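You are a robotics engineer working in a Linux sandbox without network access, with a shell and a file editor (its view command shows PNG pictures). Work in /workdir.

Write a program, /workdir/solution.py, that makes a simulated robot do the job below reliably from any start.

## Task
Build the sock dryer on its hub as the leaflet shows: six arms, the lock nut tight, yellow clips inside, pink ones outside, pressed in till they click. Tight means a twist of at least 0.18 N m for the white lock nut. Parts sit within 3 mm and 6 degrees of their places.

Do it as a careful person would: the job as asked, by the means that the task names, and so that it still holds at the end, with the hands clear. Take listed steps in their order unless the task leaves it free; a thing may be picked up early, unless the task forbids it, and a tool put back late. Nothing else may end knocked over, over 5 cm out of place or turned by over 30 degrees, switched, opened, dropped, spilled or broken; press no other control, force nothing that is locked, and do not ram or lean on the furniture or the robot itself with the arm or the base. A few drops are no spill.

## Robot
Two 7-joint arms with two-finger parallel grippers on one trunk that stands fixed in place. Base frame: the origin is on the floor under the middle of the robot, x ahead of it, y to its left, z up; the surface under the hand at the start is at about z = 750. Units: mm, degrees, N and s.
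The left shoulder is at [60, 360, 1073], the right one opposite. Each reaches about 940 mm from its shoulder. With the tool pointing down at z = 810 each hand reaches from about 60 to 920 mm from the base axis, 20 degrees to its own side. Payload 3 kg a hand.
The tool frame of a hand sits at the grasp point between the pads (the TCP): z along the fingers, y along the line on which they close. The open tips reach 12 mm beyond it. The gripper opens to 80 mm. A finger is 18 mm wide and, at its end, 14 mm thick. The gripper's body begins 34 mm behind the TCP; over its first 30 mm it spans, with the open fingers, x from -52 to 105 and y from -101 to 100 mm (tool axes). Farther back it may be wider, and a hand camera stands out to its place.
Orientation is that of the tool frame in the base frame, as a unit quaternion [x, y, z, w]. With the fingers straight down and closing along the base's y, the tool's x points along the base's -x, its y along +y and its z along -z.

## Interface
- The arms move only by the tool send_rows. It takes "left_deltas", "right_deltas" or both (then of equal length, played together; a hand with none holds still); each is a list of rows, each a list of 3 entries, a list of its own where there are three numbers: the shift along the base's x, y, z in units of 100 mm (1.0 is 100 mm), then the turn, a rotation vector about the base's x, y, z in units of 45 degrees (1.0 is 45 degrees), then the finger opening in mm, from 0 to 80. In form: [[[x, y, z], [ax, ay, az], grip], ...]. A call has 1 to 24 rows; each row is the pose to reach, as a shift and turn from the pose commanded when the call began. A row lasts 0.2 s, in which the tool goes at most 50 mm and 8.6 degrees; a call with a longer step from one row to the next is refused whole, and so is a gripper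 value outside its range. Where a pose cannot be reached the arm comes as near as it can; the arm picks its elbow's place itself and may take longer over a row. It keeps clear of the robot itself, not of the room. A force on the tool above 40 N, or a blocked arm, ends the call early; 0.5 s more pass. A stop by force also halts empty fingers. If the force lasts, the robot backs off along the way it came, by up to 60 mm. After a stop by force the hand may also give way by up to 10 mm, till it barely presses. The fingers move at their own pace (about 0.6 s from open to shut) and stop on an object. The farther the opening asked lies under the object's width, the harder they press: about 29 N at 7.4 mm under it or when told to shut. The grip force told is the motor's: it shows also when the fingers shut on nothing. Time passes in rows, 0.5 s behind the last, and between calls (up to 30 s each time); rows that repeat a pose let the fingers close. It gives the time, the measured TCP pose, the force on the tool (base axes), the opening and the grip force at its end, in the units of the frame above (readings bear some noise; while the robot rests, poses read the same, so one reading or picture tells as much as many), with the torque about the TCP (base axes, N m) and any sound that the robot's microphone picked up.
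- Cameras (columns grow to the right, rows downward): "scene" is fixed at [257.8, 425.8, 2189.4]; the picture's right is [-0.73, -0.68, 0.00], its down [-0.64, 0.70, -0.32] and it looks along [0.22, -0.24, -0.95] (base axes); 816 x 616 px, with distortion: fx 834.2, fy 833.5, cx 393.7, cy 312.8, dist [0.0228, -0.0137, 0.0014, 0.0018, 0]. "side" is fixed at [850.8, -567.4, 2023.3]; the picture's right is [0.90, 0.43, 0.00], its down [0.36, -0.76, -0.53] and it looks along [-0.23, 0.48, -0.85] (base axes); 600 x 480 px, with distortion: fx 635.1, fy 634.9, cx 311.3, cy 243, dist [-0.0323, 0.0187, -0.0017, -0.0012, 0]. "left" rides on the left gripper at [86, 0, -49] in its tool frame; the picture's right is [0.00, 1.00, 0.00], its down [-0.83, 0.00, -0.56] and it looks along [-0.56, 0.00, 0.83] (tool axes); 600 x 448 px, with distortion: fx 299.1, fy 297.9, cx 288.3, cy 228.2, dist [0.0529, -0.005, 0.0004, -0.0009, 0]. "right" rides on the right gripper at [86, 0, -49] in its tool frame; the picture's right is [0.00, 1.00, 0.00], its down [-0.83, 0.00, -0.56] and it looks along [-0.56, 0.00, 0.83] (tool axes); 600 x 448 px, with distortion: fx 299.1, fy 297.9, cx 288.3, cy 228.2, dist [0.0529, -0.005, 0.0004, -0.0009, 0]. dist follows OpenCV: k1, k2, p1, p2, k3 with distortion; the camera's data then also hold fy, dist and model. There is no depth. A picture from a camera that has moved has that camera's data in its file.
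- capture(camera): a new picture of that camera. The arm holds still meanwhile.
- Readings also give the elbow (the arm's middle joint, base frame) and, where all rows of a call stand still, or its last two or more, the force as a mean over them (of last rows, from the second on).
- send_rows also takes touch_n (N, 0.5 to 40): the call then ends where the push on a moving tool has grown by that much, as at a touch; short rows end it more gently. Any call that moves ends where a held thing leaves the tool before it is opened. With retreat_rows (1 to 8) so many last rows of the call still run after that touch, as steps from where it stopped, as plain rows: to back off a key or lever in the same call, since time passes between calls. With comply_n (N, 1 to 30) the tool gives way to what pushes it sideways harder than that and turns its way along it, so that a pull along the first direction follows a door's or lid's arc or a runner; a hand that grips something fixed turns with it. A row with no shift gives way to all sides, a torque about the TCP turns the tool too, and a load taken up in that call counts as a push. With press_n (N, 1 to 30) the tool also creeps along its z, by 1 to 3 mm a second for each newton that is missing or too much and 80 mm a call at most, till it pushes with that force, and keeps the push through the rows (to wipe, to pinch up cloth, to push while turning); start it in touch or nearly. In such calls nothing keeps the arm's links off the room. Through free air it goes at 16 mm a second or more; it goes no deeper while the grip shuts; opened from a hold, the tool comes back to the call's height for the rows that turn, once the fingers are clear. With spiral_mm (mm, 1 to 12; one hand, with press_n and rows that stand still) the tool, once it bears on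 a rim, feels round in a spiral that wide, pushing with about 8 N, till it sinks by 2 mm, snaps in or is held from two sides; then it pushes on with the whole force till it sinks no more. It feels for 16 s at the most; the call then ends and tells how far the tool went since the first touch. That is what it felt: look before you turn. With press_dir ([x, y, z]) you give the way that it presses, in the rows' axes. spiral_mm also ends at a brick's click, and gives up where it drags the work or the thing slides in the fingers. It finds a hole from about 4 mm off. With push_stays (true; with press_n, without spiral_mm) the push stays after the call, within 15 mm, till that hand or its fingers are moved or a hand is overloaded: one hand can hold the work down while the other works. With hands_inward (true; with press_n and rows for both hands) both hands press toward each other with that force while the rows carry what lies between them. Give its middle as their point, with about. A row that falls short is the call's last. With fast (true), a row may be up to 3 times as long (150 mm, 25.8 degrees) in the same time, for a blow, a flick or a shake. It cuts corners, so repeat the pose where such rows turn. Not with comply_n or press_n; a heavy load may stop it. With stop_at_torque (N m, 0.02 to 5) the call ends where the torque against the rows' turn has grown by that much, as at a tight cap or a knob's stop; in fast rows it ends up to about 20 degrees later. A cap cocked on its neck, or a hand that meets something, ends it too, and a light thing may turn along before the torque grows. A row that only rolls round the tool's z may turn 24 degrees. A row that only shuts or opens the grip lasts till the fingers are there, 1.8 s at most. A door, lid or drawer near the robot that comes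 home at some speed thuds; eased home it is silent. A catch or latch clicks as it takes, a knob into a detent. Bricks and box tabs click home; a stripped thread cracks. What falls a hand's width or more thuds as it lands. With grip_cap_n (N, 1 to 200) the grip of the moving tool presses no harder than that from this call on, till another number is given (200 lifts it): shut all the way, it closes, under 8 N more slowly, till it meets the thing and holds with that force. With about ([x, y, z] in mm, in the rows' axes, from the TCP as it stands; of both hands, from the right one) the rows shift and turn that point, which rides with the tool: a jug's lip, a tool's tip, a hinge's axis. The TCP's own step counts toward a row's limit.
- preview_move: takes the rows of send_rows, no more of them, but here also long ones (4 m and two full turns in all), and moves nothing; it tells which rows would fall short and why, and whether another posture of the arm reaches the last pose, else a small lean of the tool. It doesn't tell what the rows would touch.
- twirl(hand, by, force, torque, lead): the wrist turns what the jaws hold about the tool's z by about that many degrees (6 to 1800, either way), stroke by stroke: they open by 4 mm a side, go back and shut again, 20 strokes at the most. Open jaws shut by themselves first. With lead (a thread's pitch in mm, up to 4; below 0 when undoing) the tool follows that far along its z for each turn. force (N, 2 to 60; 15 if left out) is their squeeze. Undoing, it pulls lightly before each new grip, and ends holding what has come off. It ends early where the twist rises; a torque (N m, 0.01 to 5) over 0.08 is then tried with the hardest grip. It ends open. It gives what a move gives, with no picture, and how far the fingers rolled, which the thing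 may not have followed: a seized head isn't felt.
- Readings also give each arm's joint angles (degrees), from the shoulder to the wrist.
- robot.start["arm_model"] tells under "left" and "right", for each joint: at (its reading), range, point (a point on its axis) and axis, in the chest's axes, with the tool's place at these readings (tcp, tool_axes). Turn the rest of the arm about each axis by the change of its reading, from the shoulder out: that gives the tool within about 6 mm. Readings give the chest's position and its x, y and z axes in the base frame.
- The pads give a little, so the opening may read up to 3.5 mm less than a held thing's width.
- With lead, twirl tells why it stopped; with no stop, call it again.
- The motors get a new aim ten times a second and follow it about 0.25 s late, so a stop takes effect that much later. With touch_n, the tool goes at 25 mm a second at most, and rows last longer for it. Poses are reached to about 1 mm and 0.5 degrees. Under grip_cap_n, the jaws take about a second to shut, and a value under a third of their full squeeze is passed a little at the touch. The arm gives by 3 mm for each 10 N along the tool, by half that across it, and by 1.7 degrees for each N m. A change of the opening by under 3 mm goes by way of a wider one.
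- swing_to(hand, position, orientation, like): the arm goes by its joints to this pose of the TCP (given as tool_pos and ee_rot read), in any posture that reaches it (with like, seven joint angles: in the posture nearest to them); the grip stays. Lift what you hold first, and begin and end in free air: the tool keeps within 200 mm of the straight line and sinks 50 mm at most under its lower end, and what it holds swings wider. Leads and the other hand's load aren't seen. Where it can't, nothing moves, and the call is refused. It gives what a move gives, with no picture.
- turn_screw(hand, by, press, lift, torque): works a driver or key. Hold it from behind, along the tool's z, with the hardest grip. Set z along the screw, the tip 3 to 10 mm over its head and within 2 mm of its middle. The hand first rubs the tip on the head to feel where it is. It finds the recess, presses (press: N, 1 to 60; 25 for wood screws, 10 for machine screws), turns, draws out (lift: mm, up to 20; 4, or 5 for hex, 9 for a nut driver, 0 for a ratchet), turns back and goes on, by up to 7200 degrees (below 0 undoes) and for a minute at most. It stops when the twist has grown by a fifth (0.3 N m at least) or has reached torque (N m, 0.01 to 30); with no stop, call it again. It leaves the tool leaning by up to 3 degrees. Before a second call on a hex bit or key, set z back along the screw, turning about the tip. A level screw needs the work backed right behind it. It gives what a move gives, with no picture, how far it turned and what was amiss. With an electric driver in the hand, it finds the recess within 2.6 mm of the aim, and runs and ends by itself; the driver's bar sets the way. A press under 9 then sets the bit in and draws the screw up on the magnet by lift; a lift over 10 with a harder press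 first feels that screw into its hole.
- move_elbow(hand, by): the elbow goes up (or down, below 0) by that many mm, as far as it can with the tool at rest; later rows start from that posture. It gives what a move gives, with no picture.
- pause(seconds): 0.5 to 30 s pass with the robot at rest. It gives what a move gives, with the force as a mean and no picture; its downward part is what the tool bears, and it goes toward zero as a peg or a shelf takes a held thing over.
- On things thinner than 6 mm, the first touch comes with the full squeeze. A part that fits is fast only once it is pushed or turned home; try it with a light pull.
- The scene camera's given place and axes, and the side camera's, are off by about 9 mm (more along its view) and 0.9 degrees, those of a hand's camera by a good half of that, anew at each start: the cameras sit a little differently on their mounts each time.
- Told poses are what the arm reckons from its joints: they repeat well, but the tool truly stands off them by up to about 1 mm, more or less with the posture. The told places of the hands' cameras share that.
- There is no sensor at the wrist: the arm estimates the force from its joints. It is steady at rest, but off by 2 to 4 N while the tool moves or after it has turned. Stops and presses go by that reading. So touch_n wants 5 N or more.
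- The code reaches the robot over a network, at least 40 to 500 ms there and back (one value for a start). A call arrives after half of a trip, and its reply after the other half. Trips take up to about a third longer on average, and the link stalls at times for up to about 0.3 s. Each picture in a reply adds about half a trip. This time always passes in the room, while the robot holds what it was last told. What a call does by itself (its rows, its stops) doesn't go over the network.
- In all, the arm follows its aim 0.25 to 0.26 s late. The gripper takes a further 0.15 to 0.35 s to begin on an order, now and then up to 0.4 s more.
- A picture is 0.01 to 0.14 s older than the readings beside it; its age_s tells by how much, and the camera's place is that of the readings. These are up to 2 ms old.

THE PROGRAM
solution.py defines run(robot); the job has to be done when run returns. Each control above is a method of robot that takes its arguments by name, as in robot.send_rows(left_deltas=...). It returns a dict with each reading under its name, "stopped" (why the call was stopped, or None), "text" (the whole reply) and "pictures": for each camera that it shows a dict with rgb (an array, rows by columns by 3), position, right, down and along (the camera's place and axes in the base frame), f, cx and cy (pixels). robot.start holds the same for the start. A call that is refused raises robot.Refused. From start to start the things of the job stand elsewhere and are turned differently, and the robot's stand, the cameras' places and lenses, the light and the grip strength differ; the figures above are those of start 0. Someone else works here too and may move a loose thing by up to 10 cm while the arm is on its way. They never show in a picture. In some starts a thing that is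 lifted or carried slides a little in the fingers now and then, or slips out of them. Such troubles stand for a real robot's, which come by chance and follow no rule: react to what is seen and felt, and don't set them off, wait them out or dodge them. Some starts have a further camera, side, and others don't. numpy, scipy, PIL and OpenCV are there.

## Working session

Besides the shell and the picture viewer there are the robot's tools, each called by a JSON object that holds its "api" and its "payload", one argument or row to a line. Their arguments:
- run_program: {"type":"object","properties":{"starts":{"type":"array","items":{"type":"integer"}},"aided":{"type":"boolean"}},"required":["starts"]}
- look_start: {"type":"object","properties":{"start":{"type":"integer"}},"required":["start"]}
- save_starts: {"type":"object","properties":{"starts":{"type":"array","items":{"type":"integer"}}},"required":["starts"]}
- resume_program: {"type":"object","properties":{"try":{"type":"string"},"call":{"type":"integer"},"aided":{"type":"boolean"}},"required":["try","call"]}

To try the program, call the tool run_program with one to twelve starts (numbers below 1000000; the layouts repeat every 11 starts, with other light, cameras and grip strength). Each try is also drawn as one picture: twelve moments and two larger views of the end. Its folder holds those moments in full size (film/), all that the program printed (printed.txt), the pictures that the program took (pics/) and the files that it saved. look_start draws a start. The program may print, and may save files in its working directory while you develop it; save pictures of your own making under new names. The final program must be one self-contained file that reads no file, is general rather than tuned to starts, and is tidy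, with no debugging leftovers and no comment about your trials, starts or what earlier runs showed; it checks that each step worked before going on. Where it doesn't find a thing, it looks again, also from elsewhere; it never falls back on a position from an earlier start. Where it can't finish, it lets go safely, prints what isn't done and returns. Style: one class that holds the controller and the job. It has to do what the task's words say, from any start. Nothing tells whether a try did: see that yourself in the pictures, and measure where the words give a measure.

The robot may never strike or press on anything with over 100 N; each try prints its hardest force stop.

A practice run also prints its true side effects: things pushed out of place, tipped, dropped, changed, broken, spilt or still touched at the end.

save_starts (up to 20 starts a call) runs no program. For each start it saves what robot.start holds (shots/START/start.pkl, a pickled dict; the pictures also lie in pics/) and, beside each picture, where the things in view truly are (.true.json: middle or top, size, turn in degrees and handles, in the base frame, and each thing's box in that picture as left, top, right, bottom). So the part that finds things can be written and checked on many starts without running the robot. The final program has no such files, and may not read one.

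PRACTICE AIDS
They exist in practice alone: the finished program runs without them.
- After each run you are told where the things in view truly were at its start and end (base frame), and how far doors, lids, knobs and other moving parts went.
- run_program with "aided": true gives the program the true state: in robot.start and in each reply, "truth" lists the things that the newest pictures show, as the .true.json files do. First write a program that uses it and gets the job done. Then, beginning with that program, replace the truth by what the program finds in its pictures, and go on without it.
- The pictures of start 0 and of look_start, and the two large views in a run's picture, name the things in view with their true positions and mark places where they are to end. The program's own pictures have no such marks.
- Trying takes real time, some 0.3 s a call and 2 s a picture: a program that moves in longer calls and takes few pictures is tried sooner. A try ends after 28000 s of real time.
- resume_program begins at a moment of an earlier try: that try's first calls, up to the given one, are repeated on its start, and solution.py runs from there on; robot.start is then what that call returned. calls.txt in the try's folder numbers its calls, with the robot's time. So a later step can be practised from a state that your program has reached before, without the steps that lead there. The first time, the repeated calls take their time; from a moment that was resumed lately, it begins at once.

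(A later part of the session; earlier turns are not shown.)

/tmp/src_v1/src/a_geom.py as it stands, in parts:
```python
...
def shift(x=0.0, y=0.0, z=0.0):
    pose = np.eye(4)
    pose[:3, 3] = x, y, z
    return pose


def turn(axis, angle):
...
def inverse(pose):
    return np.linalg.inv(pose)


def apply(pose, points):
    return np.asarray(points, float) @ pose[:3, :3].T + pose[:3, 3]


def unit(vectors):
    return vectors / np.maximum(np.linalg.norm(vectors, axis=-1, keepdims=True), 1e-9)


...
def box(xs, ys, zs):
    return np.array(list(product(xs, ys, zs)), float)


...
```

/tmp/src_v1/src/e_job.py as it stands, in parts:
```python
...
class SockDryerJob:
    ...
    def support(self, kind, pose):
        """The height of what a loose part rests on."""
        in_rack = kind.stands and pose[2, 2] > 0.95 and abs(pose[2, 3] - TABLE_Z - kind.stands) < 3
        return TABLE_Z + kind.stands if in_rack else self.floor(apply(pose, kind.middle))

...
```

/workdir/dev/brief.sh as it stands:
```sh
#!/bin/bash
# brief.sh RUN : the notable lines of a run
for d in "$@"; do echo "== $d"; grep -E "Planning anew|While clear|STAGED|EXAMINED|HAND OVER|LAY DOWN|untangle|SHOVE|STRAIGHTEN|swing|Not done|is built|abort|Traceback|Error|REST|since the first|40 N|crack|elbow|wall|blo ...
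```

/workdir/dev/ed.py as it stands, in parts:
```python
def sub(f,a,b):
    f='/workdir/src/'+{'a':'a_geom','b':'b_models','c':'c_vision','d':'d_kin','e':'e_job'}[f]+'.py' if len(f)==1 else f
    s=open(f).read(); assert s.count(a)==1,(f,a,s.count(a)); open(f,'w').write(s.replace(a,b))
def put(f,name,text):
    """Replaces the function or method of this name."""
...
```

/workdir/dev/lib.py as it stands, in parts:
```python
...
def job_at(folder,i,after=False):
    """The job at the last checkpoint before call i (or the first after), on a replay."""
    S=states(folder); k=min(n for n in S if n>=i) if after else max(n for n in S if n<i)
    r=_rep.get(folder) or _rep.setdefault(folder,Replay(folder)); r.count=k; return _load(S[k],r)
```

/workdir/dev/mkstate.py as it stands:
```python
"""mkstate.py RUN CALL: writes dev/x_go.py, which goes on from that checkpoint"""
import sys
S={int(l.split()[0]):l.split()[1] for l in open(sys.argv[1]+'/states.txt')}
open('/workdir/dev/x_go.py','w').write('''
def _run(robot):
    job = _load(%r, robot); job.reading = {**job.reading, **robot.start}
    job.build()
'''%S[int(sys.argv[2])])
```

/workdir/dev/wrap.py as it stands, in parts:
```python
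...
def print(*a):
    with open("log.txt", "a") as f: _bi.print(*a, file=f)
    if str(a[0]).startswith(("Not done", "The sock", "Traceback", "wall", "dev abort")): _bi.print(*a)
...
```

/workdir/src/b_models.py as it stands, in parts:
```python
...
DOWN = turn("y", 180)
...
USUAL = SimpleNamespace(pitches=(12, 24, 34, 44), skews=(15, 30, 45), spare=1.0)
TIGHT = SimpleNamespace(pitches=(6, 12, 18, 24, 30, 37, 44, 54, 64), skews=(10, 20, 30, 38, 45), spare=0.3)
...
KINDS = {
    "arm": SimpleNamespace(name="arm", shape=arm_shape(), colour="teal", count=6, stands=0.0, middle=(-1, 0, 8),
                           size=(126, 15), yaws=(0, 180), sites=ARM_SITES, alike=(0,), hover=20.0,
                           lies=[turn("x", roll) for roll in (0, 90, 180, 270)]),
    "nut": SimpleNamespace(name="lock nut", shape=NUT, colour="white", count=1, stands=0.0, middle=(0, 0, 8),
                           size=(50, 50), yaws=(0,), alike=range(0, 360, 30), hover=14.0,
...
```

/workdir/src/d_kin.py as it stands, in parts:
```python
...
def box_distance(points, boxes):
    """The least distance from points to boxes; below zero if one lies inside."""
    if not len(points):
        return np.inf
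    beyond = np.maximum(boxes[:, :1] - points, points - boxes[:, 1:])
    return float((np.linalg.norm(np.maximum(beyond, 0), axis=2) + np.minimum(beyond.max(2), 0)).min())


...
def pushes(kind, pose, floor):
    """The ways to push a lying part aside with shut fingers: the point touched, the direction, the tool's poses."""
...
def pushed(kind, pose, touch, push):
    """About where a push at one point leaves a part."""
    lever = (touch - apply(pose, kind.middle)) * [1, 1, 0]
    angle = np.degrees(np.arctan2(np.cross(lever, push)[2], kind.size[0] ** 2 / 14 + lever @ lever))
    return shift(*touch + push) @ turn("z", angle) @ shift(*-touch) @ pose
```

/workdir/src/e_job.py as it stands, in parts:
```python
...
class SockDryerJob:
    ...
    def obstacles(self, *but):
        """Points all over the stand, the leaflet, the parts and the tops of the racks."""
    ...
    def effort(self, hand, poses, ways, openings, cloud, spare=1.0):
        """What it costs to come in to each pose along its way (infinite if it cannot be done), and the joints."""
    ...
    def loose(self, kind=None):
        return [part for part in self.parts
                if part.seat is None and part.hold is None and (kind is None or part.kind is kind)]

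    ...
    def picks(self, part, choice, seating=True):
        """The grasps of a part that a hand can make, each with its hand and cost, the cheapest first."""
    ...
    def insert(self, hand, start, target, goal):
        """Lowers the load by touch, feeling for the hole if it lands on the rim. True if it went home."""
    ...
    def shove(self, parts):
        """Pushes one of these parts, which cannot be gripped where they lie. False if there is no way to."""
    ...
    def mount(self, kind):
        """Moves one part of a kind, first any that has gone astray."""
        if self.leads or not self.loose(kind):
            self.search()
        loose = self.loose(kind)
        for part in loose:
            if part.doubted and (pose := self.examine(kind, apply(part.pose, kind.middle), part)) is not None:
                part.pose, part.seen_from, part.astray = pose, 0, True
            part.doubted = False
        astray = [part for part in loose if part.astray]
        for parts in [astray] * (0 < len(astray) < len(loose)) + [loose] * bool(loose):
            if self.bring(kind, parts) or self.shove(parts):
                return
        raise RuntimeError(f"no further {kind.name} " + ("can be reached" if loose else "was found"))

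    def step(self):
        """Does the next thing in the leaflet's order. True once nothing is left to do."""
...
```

View /workdir/runs/019_start55/film.png

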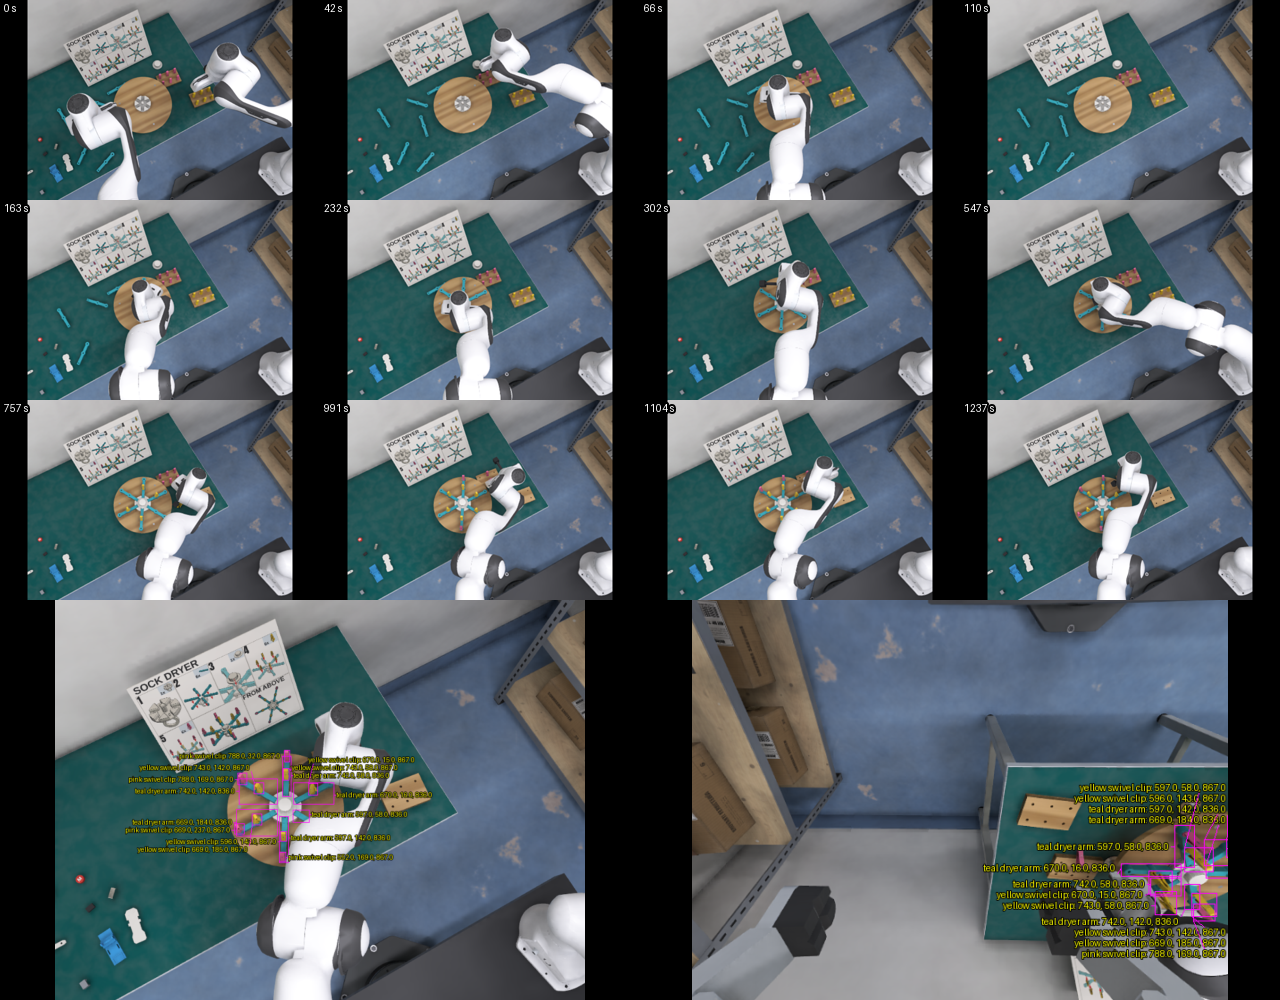

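```bash
cd /workdir && python3 dev/pics.py runs/019_start55 369 379 2 1.0; sed -n 117,215p src/d_kin.py; sed -n 106,135p src/b_models.py; grep -n "def shoves" -A20 src/e_job.py | cut -d- -f2-; grep -n "def bring" -A55 src/e_job.py | cut -d- -f2- | grep -v "#DEV"
```

```text
def racked(part):
    """Whether a clip stands in a hole of its rack."""
    return bool(part.kind.stands) and part.pose[2, 2] > 0.98 and abs(part.pose[2, 3] - TABLE_Z - RACK_TOP) < 3


def support(part):
    """The height of what a part rests on."""
    return TABLE_Z + RACK_TOP if racked(part) else max(apply(part.pose, part.kind.shape.points)[:, 2].min(), TABLE_Z)


def grasps(kind, pose, floor, choice):
    """The ways to grip a part that lies at this pose, from a PLAIN, USUAL or TIGHT choice.

    Each has the tool's pose, the way out from it, and hold: the part's pose in the shut hand."""
    for place, sign in product(kind.sites, (1, -1)):
        closing, centre = sign * pose[:3, :3] @ place.axis, shift(*apply(pose, place.point))
        slope = 90 - angle_between(closing, (0, 0, 1))
        if abs(slope) > 46 or place.width > 70 or centre[2, 3] < floor + place.over or choice is PLAIN and place.cost:
            continue
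        down, level = unit(closing[2] * closing - [0, 0, 1]), np.eye(4)
        level[:3, :3] = np.c_[np.cross(closing, down), closing, down]
        pitches = [0] + [side * pitch for pitch in choice.pitches for side in (1, -1)]
        twists = [(0, 0)] + [(side * skew, 0) for skew in choice.skews if skew <= place.skew for side in (1, -1)]
        if choice is not PLAIN:
            twists += [(0, roll) for roll in (place.rolls if abs(slope) < 10 or place.play else [slope])]
        for pitch, (skew, roll) in product(pitches, twists):
            slant, askew = np.radians(np.abs([pitch, skew]))
            opening = min(80, (place.width + place.slack) / np.cos(askew) + (24 - place.play) * np.tan(askew))
            square = level @ turn("y", pitch) @ inverse(PAD)
            tool = level @ turn("x", roll) @ inverse(level) @ square
            lowest = apply(centre @ tool, box((-9, 9), (-opening / 2 - 14, opening / 2 + 14), [12]))[:, 2].min()
            raised = centre @ shift(z=max(9 * (np.cos(slant) + np.sin(slant) - 1), floor + place.over - lowest))
            shut = raised @ turn("z", np.clip(skew, -place.play, place.play)) @ square
            tool = raised @ turn("z", skew) @ tool
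            if (raised - centre)[2, 3] < 11.5:
                yield SimpleNamespace(pose=tool, hold=inverse(shut) @ pose, opening=opening, site=place,
                                      twist=abs(skew) + abs(roll), way=(tool @ APPROACH - tool)[:3, 3],
                                      seats=place.seats and not roll and not (kind is KINDS["nut"] and pitch),
                                      cost=place.cost + 0.4 * abs(pitch) + 0.012 * pitch ** 2 + 1.2 * abs(skew)
                                      + 4 * abs(roll) + abs(slope - roll) * (abs(slope) > 10))


def takeovers(kind, hold, width):
    """The grasps, in a part's frame, by which a second hand can take it out of this hold and then mount it."""
    first = hand_boxes(width + 14)
    for grasp in grasps(kind, np.eye(4), 0, USUAL):
        if grasp.seats and not grasp.twist and not grasp.site.play and (hold @ grasp.pose)[2, 2] < 0.35:
            second, room = hand_boxes(grasp.opening), 30.0
            for pose in (hold @ grasp.pose @ shift(z=-back) for back in (0, 30, 60, 100)):
                if room > 6:
                    room = min(room, box_distance(apply(pose, np.vstack(box_points(second, 6))), first),
                               box_distance(apply(inverse(pose), np.vstack(box_points(first, 6))), second))
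            if room > 6:
                grasp.cost += 3 * max(20 - room, 0)
                yield grasp


def pushes(kind, pose, floor):
    """The ways to push a lying part aside with shut fingers: the point touched, the direction, the tool's poses."""
    leans = np.array([turn("z", yaw) @ DOWN @ turn("y", pitch) @ turn("x", roll)
                      for yaw, pitch, roll in product(range(0, 360, 20), range(-36, 37, 12), (-14, 0, 14))])
    tips = box((-9, 9), (-14, 14), (0, 12)) @ leans[:, :3, :3].transpose(0, 2, 1)
    for place, sign in product(kind.sites, (1, -1)):
        direction = sign * pose[:3, :3] @ place.axis
        if abs(direction[2]) < 0.3:
            direction = unit(direction * [1, 1, 0])
            touch = apply(pose, place.point) - direction * place.width / 2
            tools = leans.copy()
            tools[:, :3, 3] = touch - (tips @ direction).max(1)[:, None] * direction
            tools[:, 2, 3] = floor + place.over + 1 - tips[..., 2].min(1)
            yield touch, direction, tools


def pushed(kind, pose, touch, push):
    """About where a push at one point leaves a part."""
    lever = (touch - apply(pose, kind.middle)) * [1, 1, 0]
    angle = np.degrees(np.arctan2(np.cross(lever, push)[2], kind.size[0] ** 2 / 14 + lever @ lever))
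    return shift(*touch + push) @ turn("z", angle) @ shift(*-touch) @ pose
ARM_SITES = [site((-24, 0, 11.7), 90, 14, skew=45), site((26, 0, 11.7), 90, 14, cost=15, skew=30),
             site((-50, 0, 11.7), 90, 14, cost=25, skew=20, seats=False),
             site((0, 0, 11.7), 90, 21, cost=30, skew=45, play=15, seats=False),
             site((52, 0, 11.7), 90, 21, cost=35, skew=20, play=15, seats=False),
             site((-0.8, 0, 8), 0, 126.5, seats=False)]
ARM_SITES += [site((along, 0, ARM_TOP / 2), 0, ARM_TOP, cost=20, tilt=90, skew=skew, seats=False)
              for along, skew in ((-24, 45), (0, 45), (26, 30), (52, 0))]
CLIP_SITES = [site((0, 0, 38 + higher), yaw, width, cost + 3 * higher, slack=10, play=play) for higher in (0, 5)
              for yaw, width, cost, play in ((90, 12, 0, 0), (0, 13, 15, 0), (43, 17.5, 35, 5), (137, 17.5, 35, 5))]
CLIP_SITES += [site((0, 0, 14), 90, 12, cost=20, skew=20, seats=False), site((0, 0, 8), 0, 22.8, cost=20, seats=False),
               site((0, 0, 30), 90, 12, cost=30, skew=45, seats=False),
               site((0, 0, 35), 0, 13.5, cost=30, skew=38, seats=False),
               site((0, 0, 22.5), 0, 63, cost=50, tilt=90, skew=10, play=10, slack=12, seats=False)]
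NUT_SITES = [site((0, 0, 15), yaw, 36, rolls=(-12, -7, 7, 12), over=3.5) for yaw in range(0, 180, 15)]
NUT_SITES += [site((0, 0, 1.6), yaw, 58, cost=40, seats=False) for yaw in range(0, 180, 15)]
CLIP_TRAITS = dict(shape=CLIP, count=6, stands=RACK_TOP, middle=(0, 0, 27), size=(12, 12), yaws=(0, 60, 120),
                   sites=CLIP_SITES, alike=(0, 180), hover=17.0,
                   lies=[np.eye(4), turn("x", 90), turn("y", 99), turn("x", 180)])
KINDS = {
    "arm": SimpleNamespace(name="arm", shape=arm_shape(), colour="teal", count=6, stands=0.0, middle=(-1, 0, 8),
                           size=(126, 15), yaws=(0, 180), sites=ARM_SITES, alike=(0,), hover=20.0,
                           lies=[turn("x", roll) for roll in (0, 90, 180, 270)]),
    "nut": SimpleNamespace(name="lock nut", shape=NUT, colour="white", count=1, stands=0.0, middle=(0, 0, 8),
                           size=(50, 50), yaws=(0,), alike=range(0, 360, 30), hover=14.0,
                           sites=NUT_SITES, lies=[turn("x", roll) for roll in (0, 123, 180)]),
    "yellow": SimpleNamespace(name="yellow clip", colour="yellow", **CLIP_TRAITS),
    "pink": SimpleNamespace(name="pink clip", colour="pink", **CLIP_TRAITS),
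}


621:    def shoves(self, part):
        """Pushes that bring a part to where it can be gripped: cost, hand, first and last tool pose, outcome."""
        kind, before = part.kind, part.pose
        others, cloud = self.obstacles(part), self.obstacles()
        for touch, direction, tools in pushes(kind, before, support(part)):
            starts, ways, shut = shift(*-6 * direction) @ tools, -40 * tools[:, :3, 2], np.zeros(len(tools))
            firsts = [self.effort(hand, starts, ways, shut, cloud, TIGHT.spare)[0] for hand in self.hands]
            for length in (30, 60, 100) if np.isfinite(firsts).any() else ():
                after, ends = pushed(kind, before, touch, length * direction), shift(*length * direction) @ tools
                if box_distance(apply(inverse(after), others), kind.shape.boxes) < 5:
                    continue
                part.pose = after
                onward = self.picks(part, USUAL, seating=False)
                part.pose = before
                for hand, first in zip(self.hands, firsts) if onward else ():
                    for k in np.argsort(first)[:min(np.isfinite(first).sum(), 25)]:
                        paths = [ways[k], -length * direction]
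                        last = self.effort(hand, [ends[k]] * 2, paths, shut, others, TIGHT.spare)[0].max()
                        yield first[k] + last + onward[0].cost + length / 3, hand, starts[k], ends[k], after

    def seat_pose(self, seat):
980:    def bring(self, kind, parts):
        """Takes one of these parts to a seat or a rest, or else just picks it up. False if none can be gripped."""
        for choice in (USUAL, TIGHT):
            if plan := self.plan(kind, parts, choice):
                self.pick_up(plan.pick)
                self.deliver(plan)
                return True
            picks = sorted((pick for part in parts for pick in self.picks(part, choice, seating=False)),
                           key=lambda pick: pick.cost)
            if picks:
                passable = (pick for pick in picks[:80] if any(takeovers(kind, pick.grasp.hold, pick.grasp.site.width)))
                self.pick_up(next(passable, picks[0]))
                return True
        return False

    def shove(self, parts):
        """Pushes one of these parts, which cannot be gripped where they lie. False if there is no way to."""
        options = [(*option, part) for part in parts if not racked(part)
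                   for option in self.shoves(part) if np.isfinite(option[0])]
        if not options:
            return False
        _, hand, start, end, after, part = min(options, key=lambda option: option[0])
        self.travel(hand, start @ APPROACH, 0)
        self.set_fingers(hand, 0)
        moved = self.see_loose(hand, part, start) @ inverse(start)
        if self.move(hand, moved @ start, moved @ end, pace=5, touch_n=10):
            part.pose = after
        self.mishaps.append((hand.name, start))
        back = shift(*4 * unit((start - end)[:3, 3])) @ hand.aim
        self.move(hand, back, back @ APPROACH, pace=15)
        self.forget(part)
        return True

    def lay_down(self, hand):
        """Sets the load down on an open spot of the bench where a part lay before, to be found anew there."""
        part, cloud, poses = hand.load, self.obstacles(), []
        for spot, yaw in product(self.bare_spots or self.around(320, (90, -90)), range(0, 360, 30)):
            pose = turn("z", yaw) @ part.grasp.pose
            lowest = min(apply(pose @ part.hold, part.kind.shape.cloud)[:, 2].min(),
                         apply(pose, box_points(hand_boxes(50)))[..., 2].min())
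            poses.append(shift(*(spot - apply(pose @ part.hold, part.kind.middle))[:2], TABLE_Z + 30 - lowest) @ pose)
        costs = self.effort(hand, poses, np.tile([0, 0, -24.0], (len(poses), 1)), [70] * len(poses), cloud, 0.3)[0]
        costs -= np.minimum(cKDTree(cloud[:, :2]).query(np.array(poses)[:, :2, 3])[0], 140)
        costs -= [3 * self.room(pose, 80, cloud + [0, 0, 30], part) for pose in poses]
        pose = poses[np.argmin(costs)]
        self.travel(hand, pose)
        hand.idle = self.force(hand)
        self.move(hand, shift(z=-29) @ pose, pace=4, touch_n=8)
        part.pose = hand.aim @ part.hold
        self.let_go(hand)
        self.forget(part)

    def carry_on(self, hand):
        """Plans for a part that a hand holds: to a seat or a rest, by way of the other hand if need be."""
```

View /workdir/v/a.png

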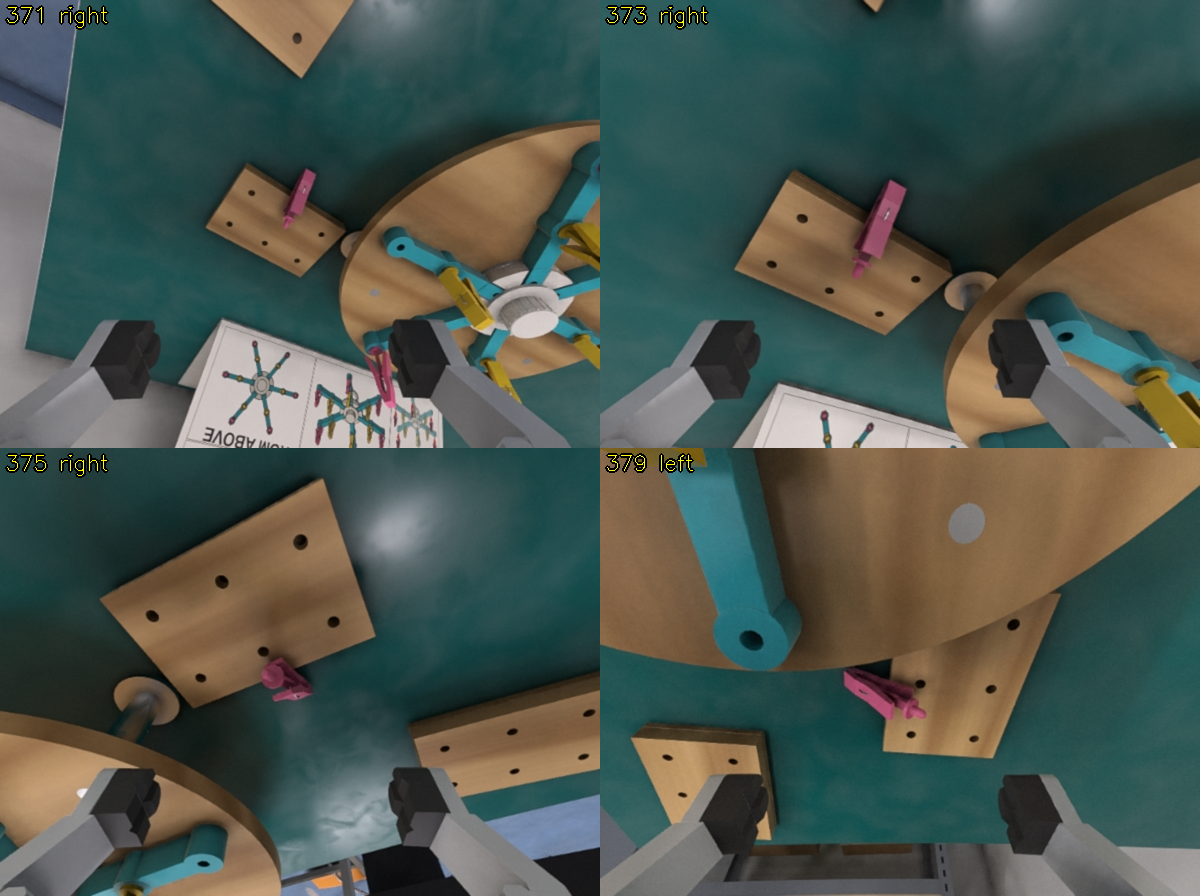

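```bash
cd /workdir && cat dev/mc2.py; cat dev/x_drop.py; cat > dev/t26.py <<'EOF'
exec(open('/workdir/dev/lib.py').read())
job=job_at('runs/019_start55',10**6)
part=job.loose(KINDS['pink'])[0]; kind=part.kind; print(part.pose, support(part), [h[:3,3].round() for h in job.rack_holes])
others, cloud = job.obstacles(part), job.obstacles()
for touch, direction, tools in pushes(kind, part.pose, support(part)):
    starts, ways, shut = shift(*-6 * direction) @ tools, -40 * tools[:, :3, 2], np.zeros(len(tools))
    out=[]
    for up in (0,8,16,24):
        out.append([int(np.isfinite(job.effort(hand, shift(z=up)@starts, ways, shut, cloud, TIGHT.spare)[0]).sum()) for hand in job.hands])
    print(touch,direction,out,[round(box_distance(apply(inverse(pushed(kind,part.pose,touch,l*direction)), others), kind.shape.boxes),1) for l in (30,60,100)])
EOF
python3 dev/t26.py; grep -n "def patch" -A6 src/*.py; sed -n 304,326p src/e_job.py
```

```text
import sys; B=sys.argv; sys.argv=['x']; exec(open('/workdir/dev/mc.py').read())
name=B[1]
L=list(product(range(0,360,15),(-54,-48,-42,-34,-24,-12,0,12,24),(-18,-9,0,9,18)))
leans=np.array([turn('z',y)@DOWN@turn("y",p)@turn('x',r) for y,p,r in L])
print((leans[0]@[106,0,-49,1]))
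tips=box((-9,9),(-14,14),[12])@leans[:,:3,:3].transpose(0,2,1); low=np.array([t[t[:,2]<t[:,2].min()+.5].mean(0) for t in tips])
for l in open(B[2]):
    if 'NONE' not in l: continue
    job,p,r,a,lie=scene(name,int(l.split()[0]),120,200); out=[]
    for clear in (0,1):
        if clear:
            for q in job.loose(p.kind):
                if q is not p: job.rack_holes.append(q.pose); job.parts=[x for x in job.parts if x is not q]
            out.append(len(job.picks(p,TIGHT,False)))
        cloud=job.obstacles(p); n=0
        for z in (10,28,48):
            top=apply(p.pose,(0,0,z))+[0,0,6]; T=leans.copy(); T[:,:3,3]=top-low
            n+=sum(np.isfinite(job.effort(h,T,-30*T[:,:3,2],np.zeros(len(T)),cloud,.3)[0]).sum() for h in job.hands)
        out.append(int(n))
    print(l.strip(),out,flush=True)

# staged drops: the fingers are opened in the middle of a lift or a carry
_LIMIT.update(time=2600, idle=8)
_PLAN = dict(arm=1, nut=0.5, yellow=1, pink=1)
class Dropper:
    def __init__(self, robot):
        self._r, self.start, self.Refused = robot, robot.start, robot.Refused
        self.rng = np.random.default_rng(int(_time.time() * 1000) % 100000 + int(abs(robot.start["left_tool_pos"][0]) * 10))
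        self.due = {}
        for n, c in _PLAN.items():
            c = int(c) + (self.rng.random() < c % 1)
            self.due[KINDS[n].name] = set(self.rng.choice(KINDS[n].count, c, replace=False).tolist())
        self.early = self.rng.random() < 0.25
    @property
    def count(self): return self._r.count
    def __getattr__(self, name): return getattr(self._r, name)
    def send_rows(self, **kw):
        h = "left" if "left_deltas" in kw else "right"; job = self.job; hand = job.hands[h == "right"]; rows = kw[h + "_deltas"]; part = hand.load
        if part and len(kw) == 1 and len(rows) > (3 if self.early else 7) and rows[-1][2] == 0:
            n = sum(s.part is not None and s.kind is part.kind for s in job.seats)
            if n in self.due[part.kind.name]:
                self.due[part.kind.name].discard(n); self.early = self.rng.random() < 0.25
                k = int(self.rng.integers(1, len(rows) - 2)); w = part.grasp.site.width + 8
                rows = rows[:k] + [[a, b, w] for a, b, _ in rows[k:k + 3]]
                self._r.send_rows(**{h + "_deltas": rows[:23] + rows[:23][-1:]})
                for _ in range(2): r = self._r.send_rows(**{h + "_deltas": [[[0, 0, 0], [0, 0, 0], 0]]})
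                print("  ** STAGED DROP", part.kind.name, r[h + "_tool_pos"])
                return {**r, "stopped": "staged"}
        return self._r.send_rows(**kw)
def _run(robot):
    d = Dropper(robot); d.job = SockDryerJob(d); d.job.build()
[[   0.63   -0.04   -0.77  723.7 ]
 [  -0.04   -1.      0.01 -110.76]
 [  -0.77    0.02   -0.63  786.91]
 [   0.      0.      0.      1.  ]] 750.0 [array([ 591., -179.,  766.]), array([ 545., -174.,  766.]), array([ 586., -224.,  766.]), array([ 580., -268.,  766.]), array([ 534., -263.,  766.]), array([ 540., -218.,  766.]), array([779., -67., 766.]), array([733., -63., 766.]), array([ 769., -156.,  766.]), array([ 724., -152.,  766.]), array([ 728., -107.,  766.]), array([ 776., -112.,  766.])]
[ 694.56 -104.28  762.78] [-0.04 -1.    0.  ] [[0, 1], [1, 20], [5, 41], [11, 75]] [-4.5, -2.1, 7.7]
[ 694.13 -116.27  762.78] [ 0.04  1.   -0.  ] [[0, 0], [8, 44], [19, 160], [27, 172]] [-2.4, -1.2, 1.4]
[ 690.7  -104.22  759.61] [-0.04 -1.    0.  ] [[0, 2], [2, 23], [7, 46], [13, 72]] [-3.3, -1.9, 5.8]
[ 690.27 -116.21  759.61] [ 0.04  1.   -0.  ] [[0, 20], [10, 103], [22, 156], [29, 171]] [-2.3, -1.4, 5.2]
[ 713.1  -104.59  778.02] [-0.04 -1.    0.  ] [[0, 0], [0, 0], [2, 41], [6, 89]] [-3.4, -3.3, 5.0]
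[ 712.67 -116.58  778.02] [ 0.04  1.   -0.  ] [[0, 0], [0, 0], [11, 164], [20, 174]] [-1.3, -2.3, 5.7]
[ 700.74 -104.38  767.86] [-0.04 -1.    0.  ] [[0, 0], [1, 6], [2, 48], [7, 79]] [-4.1, -3.9, 11.1]
[ 700.31 -116.38  767.86] [ 0.04  1.   -0.  ] [[0, 0], [1, 6], [17, 161], [24, 176]] [-3.7, -2.6, -2.1]
src/b_models.py:74:def patch(half, z, spacing):
src/b_models.py-75-    steps = np.arange(-half, half + 0.1, spacing)
src/b_models.py-76-    return box(steps, steps, [z])
src/b_models.py-77-
src/b_models.py-78-
src/b_models.py-79-def hand_boxes(opening):
src/b_models.py-80-    """Lower and upper corners, in the tool frame, of boxes round the fingers (six) and the hand."""
    def loose(self, kind=None):
        return [part for part in self.parts
                if part.seat is None and part.hold is None and (kind is None or part.kind is kind)]

    def missing(self, kind):
        return kind.count - sum(part.kind is kind for part in self.parts)

    def add(self, kind, pose, seen_from, astray=False):
        """Lists a part. One that turns up after the survey is doubted till it has been examined."""
        self.parts.append(SimpleNamespace(kind=kind, pose=pose, seat=None, hold=None, seen_from=seen_from,
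                                          astray=astray, doubted=self.surveyed and not astray))

    def forget(self, part, *places):
        """Takes a part off the list and notes where to look for it."""
        self.parts = [other for other in self.parts if other is not part]
        if part.seat:
            part.seat.part = None
        self.leads += [np.r_[place[:2], self.floor(place)] for place in (*places, apply(part.pose, part.kind.middle))]

    def floor(self, point):
        on_stand = np.linalg.norm(point[:2] - self.jig[:2, 3]) < JIG_RADIUS and point[2] > self.jig[2, 3] - 5
        return TABLE_Z + JIG_HEIGHT * on_stand
```

```bash
cd /workdir && grep -n "SHOVE" src/e_job.py | cut -c1-260; cat > /tmp/e.py <<'EOF'
import sys; sys.path.insert(0,'/workdir/dev')
from ed import *
put('d','pushes','''
def pushes(kind, pose, floor):
    """The ways to push a lying part across or along: the point touched, at the fingertips' height, the direction."""
    for place, sign in product(kind.sites, (1, -1)):
        direction = sign * pose[:3, :3] @ place.axis
        if abs(direction[2]) < 0.3:
            direction = unit(direction * [1, 1, 0])
            yield np.r_[(apply(pose, place.point) - direction * place.width / 2)[:2], floor + place.over + 1], direction


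def pokes(kind, pose, floor):
    """Like pushes, but from every side against the top of a part, which tips over one that leans on something."""
    points = apply(pose, kind.shape.cloud)
    level = max(points[:, 2].max() - 16, floor + 4.5)
    top = points[points[:, 2] > level]
    for angle in range(0, 360, 30):
        frame = shift(*top.mean(0)[:2], level) @ turn("z", angle)
        ahead, aside, _ = apply(inverse(frame), top).T
        yield apply(frame, (ahead[np.abs(aside) < 15].min(initial=0), 0, 0)), frame[:3, 0]


def pushing(touch, direction):
    """Tool poses, turned and leaning every way, whose shut fingertips bear on a point along a direction."""
    tools = np.array([turn("z", yaw) @ DOWN @ turn("y", pitch) @ turn("x", roll)
                      for yaw, pitch, roll in product(range(0, 360, 20), range(-36, 37, 12), (-14, 0, 14))])
    tips = box((-9, 9), (-14, 14), (0, 12)) @ tools[:, :3, :3].transpose(0, 2, 1)
    tools[:, :3, 3] = touch - (tips @ direction).max(1)[:, None] * direction
    tools[:, 2, 3] -= tips[..., 2].min(1)
    return tools
''')
put('e','shoves','''
    def shoves(self, part, blind):
        """Pushes that bring a part to where it can be gripped or, if blind, just a little toward the open.

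        Each is a cost, a hand, the first and the last tool pose, and the outcome."""
        kind, before = part.kind, part.pose
        others, cloud = self.obstacles(part), self.obstacles()

        def drawback(after):
            if blind:
                distances = np.linalg.norm((np.vstack([self.jig[:3, 3], others]) - apply(after, kind.middle))[:, :2], 2, 1)
                return -distances[0] - distances.min()
            if box_distance(apply(inverse(after), others), kind.shape.boxes) < 5:
                return np.inf
            part.pose = after
            onward = self.picks(part, USUAL, seating=False)
            part.pose = before
            return onward[0].cost if onward else np.inf

        for touch, direction in (pokes if blind else pushes)(kind, before, support(part)):
            tools = pushing(touch, direction)
            starts, ways, shut = shift(*-6 * direction) @ tools, -40 * tools[:, :3, 2], np.zeros(len(tools))
            firsts = [self.effort(hand, starts, ways, shut, cloud, TIGHT.spare)[0] for hand in self.hands]
            for length in ((36,) if blind else (30, 60, 100)) if np.isfinite(firsts).any() else ():
                after, ends = pushed(kind, before, touch, length * direction), shift(*length * direction) @ tools
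                cost = drawback(after) + length / 3
                for hand, first in zip(self.hands, firsts):
                    for k in np.argsort(first)[:min(np.isfinite(first + cost).sum(), 25)]:
                        paths = [ways[k], -length * direction]
                        last = self.effort(hand, [ends[k]] * 2, paths, shut, others, TIGHT.spare)[0].max()
                        yield first[k] + last + cost, hand, starts[k], ends[k], after
''')
sub('e','''                distances = np.linalg.norm((np.vstack([self.jig[:3, 3], others]) - apply(after, kind.middle))[:, :2], 2, 1)
                return -distances[0] - distances.min()
''','''                spot = apply(after, kind.middle)[:2]
                return -np.linalg.norm(self.jig[:2, 3] - spot) - np.linalg.norm(others[:, :2] - spot, axis=1).min()
''')
sub('e','def shove(self, parts):','def shove(self, parts, blind=False):')
sub('e','self.shoves(part) if','self.shoves(part, blind) if')
sub('e','''                return
        raise RuntimeError(f"no further {kind.name} " + ("can be reached" if loose else "was found"))
''','''                return
        if not self.shove(loose, blind=True):
            raise RuntimeError(f"no further {kind.name} " + ("can be reached" if loose else "was found"))
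''')
EOF
python3 /tmp/e.py; python3 dev/mkstate.py runs/019_start55 379 && python3 dev/build.py dev/x_go.py; cat > dev/t26.py <<'EOF'
exec(open('/workdir/dev/lib.py').read())
job=job_at('runs/019_start55',10**6); t=time.process_time()
try: job.step()
except End as e: print(e)
print(time.process_time()-t)
EOF
python3 dev/t26.py; cat dev/mc.py
```

```text
1002:        self.log("SHOVE", part.kind.name, hand.name, to_vector(part.pose).round(), "->", to_vector(after).round(), to_vector(start @ DOWN).round(), round(_), len(options))  #DEV
2089 lines
[379] SHOVE pink clip right [ 724. -111.  787.  162.   -4.  -77.] -> [ 691. -127.  787. -150.   36.   71.] [746. -95. 794.  25. -14.  62.] -239 293
end of record
42.801448245
"""mc.py KIND N0 N1 R0 R1: can a part that lies near the rim be gripped or pushed?"""
import sys; A=sys.argv; __name__='x'; exec(open('/workdir/dev/simplan.py').read())
def scene(name,n,r0,r1):
    rng=np.random.default_rng(n); job=world(n%11); kind=KINDS[name]; job.log=lambda *a:None
    k=rng.integers(kind.count); order=rng.permutation(6)
    for nm,kd in KINDS.items():
        S=job.open_seats(kd); S=[S[i] for i in order if i<len(S)]
        for s,p in list(zip(S,job.loose(kd)))[:k if kd is kind else 6]:
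            if kd.stands: job.rack_holes.append(p.pose)
            p.pose,p.seat,s.part=s.pose if nm!='nut' else job.jig@shift(z=15.5),s,p
        if kd is kind: break
    p=job.loose(kind)[0]; b=bearing(p.pose[:3,3]-job.jig[:3,3]); p.astray=True
    if kind.stands: job.rack_holes.append(p.pose)
    cloud=job.obstacles(p)
    while True:
        r,a,lie=rng.uniform(r0,r1),b+rng.normal(0,45),(rng.integers(1,3) if kind.stands else rng.integers(len(kind.lies)))
        R=turn('z',rng.uniform(0,360))@kind.lies[lie]@shift(*np.negative(kind.middle)); p.pose=shift(*(job.jig[:3,3]+apply(turn('z',a),(r,0,0)))[:2],750-apply(R,kind.shape.points)[:,2].min())@R
        pts=apply(p.pose,kind.shape.cloud)
        if job.headroom(pts+[0,0,3]).min()>0 and cKDTree(cloud[cloud[:,2]<790,:2]).query(pts[:,:2])[0].min()>5: return job,p,r,a,lie
if len(A)>1:
  for n in range(int(A[2]),int(A[3])):
    job,p,r,a,lie=scene(A[1],n,float(A[4]),float(A[5])); t=time.time()
    P=job.picks(p,USUAL,False) or job.picks(p,TIGHT,False); res='pick' if P else 'shove' if any(np.isfinite(o[0]) for o in job.shoves(p)) else 'NONE'
    m=apply(p.pose,p.kind.middle); L=apply(inverse(job.leaflet),m)
    print(n,'L%d'%(n%11),res,'r %.0f a %.0f lie %d'%(r,wrap(a),lie),'axis %.0f'%wrap(bearing(p.pose[:,2 if p.kind.stands else 0])-a),'leaflet',L[:2].round(),'at',m[:2].round(),'%.0fs'%(time.time()-t),flush=True)
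```

```bash
cd /workdir && sed -i "s/for o in job.shoves(p)) else 'NONE'/for o in job.shoves(p,False)) else 'poke' if any(np.isfinite(o[0]) for o in job.shoves(p,True)) else 'NONE'/" dev/mc.py && (nohup python3 dev/mc.py pink 0 60 120 200 > v/mc_pink.txt 2>&1 &) ; dev/brief.sh runs/019_start5[6-9] runs/019_start6* | grep -v "elbow\|wall\|is built" | cut -c1-170
```

```text
== runs/019_start56
    [89] send_rows: stopped in row 3 (left hand): it sank and bears again, or is held from two sides | the left tool went since the first touch: [-0.8
== runs/019_start58
[27 67s] untangle right [ 121.2   31.5 -115.9  146.7   35.6   54.2    9. ]
[121 459s] STRAIGHTEN [ 745. -140.] [ 0.11 -1.23  0.   -0.   -0.   -1.55]
[189 605s] STRAIGHTEN [ 597. -143.] [-0.2  -1.16  0.    0.   -0.   -1.25]
[196 626s] STRAIGHTEN [ 596. -142.] [ 0.07 -1.29  0.   -0.   -0.   -1.41]
[265 778s] STRAIGHTEN [ 744. -142.] [-0.13 -1.16  0.   -0.   -0.   -1.36]
[271 790s] STRAIGHTEN [ 596. -140.] [-0.01  1.02 -0.   -0.    0.    0.69]
== runs/019_start59
[100 241s]   to REST [610. 154.] cost 128
[126 470s] STRAIGHTEN [595.  90.] [ 0.21 -1.58  0.    0.   -0.   -1.66]
[132 484s] STRAIGHTEN [597.  92.] [ 0.49 -1.39  0.    0.   -0.   -1.55]
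[138 496s] STRAIGHTEN [597.  93.] [ 0.42 -1.24  0.    0.   -0.   -1.39]
[144 509s] STRAIGHTEN [597.   9.] [ 0.61 -1.34  0.    0.   -0.   -1.12]
== runs/019_start60
[102 243s]   to REST [680.   4.] cost 163
[128 469s] STRAIGHTEN [ 696. -139.] [ 0.11 -1.53  0.    0.   -0.   -1.62]
[135 489s] STRAIGHTEN [ 695. -141.] [-0.05 -1.34 -0.   -0.    0.   -1.59]
[141 503s] STRAIGHTEN [ 694. -142.] [-0.16 -1.52 -0.   -0.    0.   -1.6 ]
[147 516s] STRAIGHTEN [695. -58.] [-0.26 -1.43 -0.    0.    0.   -1.22]
[215 661s] STRAIGHTEN [ 621. -184.] [-0.18 -1.27  0.    0.   -0.   -1.37]
[221 676s] STRAIGHTEN [ 620. -184.] [-0.03 -1.36  0.   -0.   -0.   -1.18]
[290 832s] STRAIGHTEN [696. -58.] [-0.01  1.42 -0.   -0.    0.    0.95]
== runs/019_start61
Planning anew: the arm is not where it was seen.
[50 123s] EXAMINED arm [423. 309. 758.] [422.42 309.71 750.25  -0.2   -0.59 139.97] score 0.86 0.86
[108 254s]   to REST [ 630. -154.] cost 115
[258 744s] STRAIGHTEN [645. -92.] [-0.01 -0.69 -0.   -0.    0.   -0.46]
== runs/019_start62
Planning anew: the arm sits in the fingers otherwise than planned.
Planning anew: the arm is not where it was seen.
[58 135s] EXAMINED arm [377. 405. 758.] [377.59 405.52 749.97   0.08  -0.3   54.87] score 0.75 0.76
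    [96] send_rows: stopped in row 14 (left hand): the held thing left the tool | heard: thud
Planning anew: the arm slipped out of the left hand.
[106 241s] EXAMINED arm [393. 174. 840.] [391.13 167.86 828.02   0.61  -0.84 -95.72] score 0.81 0.81
[155 509s] STRAIGHTEN [491.  96.] [ 0.05 -2.16  0.   -0.    0.   -2.34]
[161 522s] STRAIGHTEN [495.  11.] [ 0.15 -1.61  0.   -0.   -0.   -1.86]
[167 536s] STRAIGHTEN [416. 135.] [-0.23 -2.01 -0.    0.   -0.   -1.88]
[175 555s] STRAIGHTEN [348.   5.] [ 0.08 -1.53  0.   -0.   -0.   -1.6 ]
[245 699s] STRAIGHTEN [495.  10.] [ 0.37 -0.97  0.   -0.   -0.   -1.48]
[317 850s] STRAIGHTEN [348.   6.] [ 0.29 -1.31  0.   -0.   -0.   -1.37]
[323 863s] STRAIGHTEN [495.  10.] [-0.01 -0.96 -0.    0.    0.   -0.65]
[329 877s] STRAIGHTEN [493.  95.] [-0.01 -0.93 -0.   -0.    0.   -0.62]
[335 890s] STRAIGHTEN [420. -34.] [ 0.19  1.37  0.   -0.   -0.    1.06]
[341 905s] STRAIGHTEN [493.  95.] [-0.01 -1.13 -0.    0.    0.   -0.76]
[347 920s] STRAIGHTEN [345.  91.] [-0.01 -1.15 -0.    0.    0.   -0.78]
[353 932s] STRAIGHTEN [494.  10.] [-0.01 -0.85 -0.   -0.    0.   -0.57]
[359 944s] STRAIGHTEN [422. -35.] [-0.02 -1.1   0.   -0.   -0.   -0.74]
== runs/019_start63
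[92 243s]   to REST [660.   4.] cost 264
[119 318s]   to REST [ 600. -100.] cost 146
[147 544s] STRAIGHTEN [717. -16.] [ 0.14 -1.77  0.    0.   -0.   -1.68]
[153 559s] STRAIGHTEN [ 722. -185.] [-0.23 -1.24  0.    0.   -0.   -1.23]
[285 834s] STRAIGHTEN [ 795. -140.] [-0.5  -1.66 -0.    0.    0.   -1.49]
[292 852s] STRAIGHTEN [ 722. -184.] [-0.01 -1.5   0.    0.   -0.   -1.02]
[298 866s] STRAIGHTEN [793. -56.] [-0.03 -1.48 -0.    0.    0.   -1.  ]
[304 882s] STRAIGHTEN [ 794. -140.] [-0.01 -1.26  0.    0.   -0.   -0.85]
[310 894s] STRAIGHTEN [645. -59.] [-0.02 -1.19  0.    0.   -0.   -0.8 ]
== runs/019_start64
    [35] send_rows: stopped in row 10 (left hand): the held thing left the tool | heard: thud
Planning anew: the arm slipped out of the left hand.
[44 123s] EXAMINED arm [487. 207. 758.] [ 487.18  205.85  750.24    0.35   -1.06 -128.28] score 0.82 0.82
[103 291s]   to REST [ 560. -154.] cost 175
[127 357s]   to REST [500. -50.] cost 112
Planning anew: the lock nut sits in the fingers otherwise than planned.
[138 380s]   to REST [740. -50.] cost 81
[292 908s] STRAIGHTEN [618.  35.] [-0.01 -1.56 -0.    0.    0.   -1.05]
== runs/019_start65
[103 298s] LAY DOWN lock nut [555. 292. 800.] -200.52
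[120 354s] EXAMINED lock nut [558. 293. 758.] [558.11 293.09 749.97   0.07  -0.21  -4.47] score 0.75 0.75
Planning anew: the lock nut is not where it was seen.
[132 389s] EXAMINED lock nut [610. 362. 758.] [610.3  362.28 750.22   0.02   0.02 -87.02] score 0.74 0.74
== runs/019_start66
[98 236s]   to REST [730. 204.] cost 177
[122 298s]   to REST [730.  -4.] cost 136
[148 533s] STRAIGHTEN [672. 185.] [ 0.12  1.37  0.   -0.   -0.    1.06]
[155 553s] STRAIGHTEN [670. 185.] [ 0.21  1.43  0.   -0.   -0.    1.04]
== runs/019_start67
[246 790s] STRAIGHTEN [518. 136.] [-0.01 -0.83 -0.    0.    0.   -0.56]
```

{"api": "resume_program", "payload": {
  "try": "019_start55",
  "call": 379
}}

```text
start 55: the program ran to its end; ended at 1460 s after 55 calls; force stops 0; side effects: none; picture: runs/020_start55/film.png
truly, at the start (base frame, mm): teal dryer arm middle [839.0, 180.0, 758.0], turned -88.0 degrees; teal dryer arm middle [680.0, 341.0, 758.0], turned -8.0 degrees; teal dryer arm middle [598.0, 502.0, 758.0], turned -49.0 degrees; teal dryer arm middle [816.0, 316.0, 758.0], turned -136.0 degrees; teal dryer arm middle [499.0, 417.0, 758.0], turned -69.0 degrees; teal dryer arm middle [828.0, 517.0, 758.0], turned 6.0 degrees; yellow swivel clip middle [546.0, -173.0, 788.0], turned -22.0 degrees; yellow swivel clip middle [540.0, -218.0, 788.0], turned -11.0 degrees; yellow swivel clip middle [535.0, -262.0, 788.0], turned 0.0 degrees; yellow swivel clip middle [592.0, -178.0, 788.0], turned -19.0 degrees; yellow swivel clip middle [586.0, -223.0, 788.0], turned -8.0 degrees; yellow swivel clip middle [581.0, -268.0, 788.0], turned 3.0 degrees; pink swivel clip middle [733.0, -62.0, 788.0], turned -21.0 degrees; pink swivel clip middle [729.0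, -106.0, 788.0], turned -10.0 degrees; pink swivel clip middle [724.0, -151.0, 788.0], turned 1.0 degrees; pink swivel clip middle [779.0, -66.0, 788.0], turned -18.0 degrees
truly, at the end (base frame, mm): teal dryer arm middle [669.0, 184.0, 836.0], turned 91.0 degrees; teal dryer arm middle [742.0, 58.0, 836.0], turned -30.0 degrees; teal dryer arm middle [670.0, 16.0, 836.0], turned -90.0 degrees; teal dryer arm middle [597.0, 142.0, 836.0], turned 150.0 degrees; teal dryer arm middle [597.0, 58.0, 836.0], turned -150.0 degrees; teal dryer arm middle [742.0, 142.0, 836.0], turned 31.0 degrees; yellow swivel clip middle [596.0, 142.0, 867.0], turned -30.0 degrees; yellow swivel clip middle [743.0, 142.0, 867.0], turned 30.0 degrees; yellow swivel clip middle [597.0, 57.0, 867.0], turned 30.0 degrees; yellow swivel clip middle [743.0, 58.0, 867.0], turned -30.0 degrees; yellow swivel clip middle [669.0, 185.0, 867.0], turned 91.0 degrees; yellow swivel clip middle [670.0, 15.0, 867.0], turned 91.0 degrees; pink swivel clip middle [551.0, 169.0, 867.0], turned -30.0 degrees; pink swivel clip middle [669.0, 237.0, 867.0], turned 91.0 degrees; pink swivel clip middle [788.0, 169.0, 867.0], turned 31.0 degrees; pink swivel clip middle [788.0, 32.0, 867.0], turned -29.0 degrees
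The sock dryer is built.
wall 357 cpu 81
```

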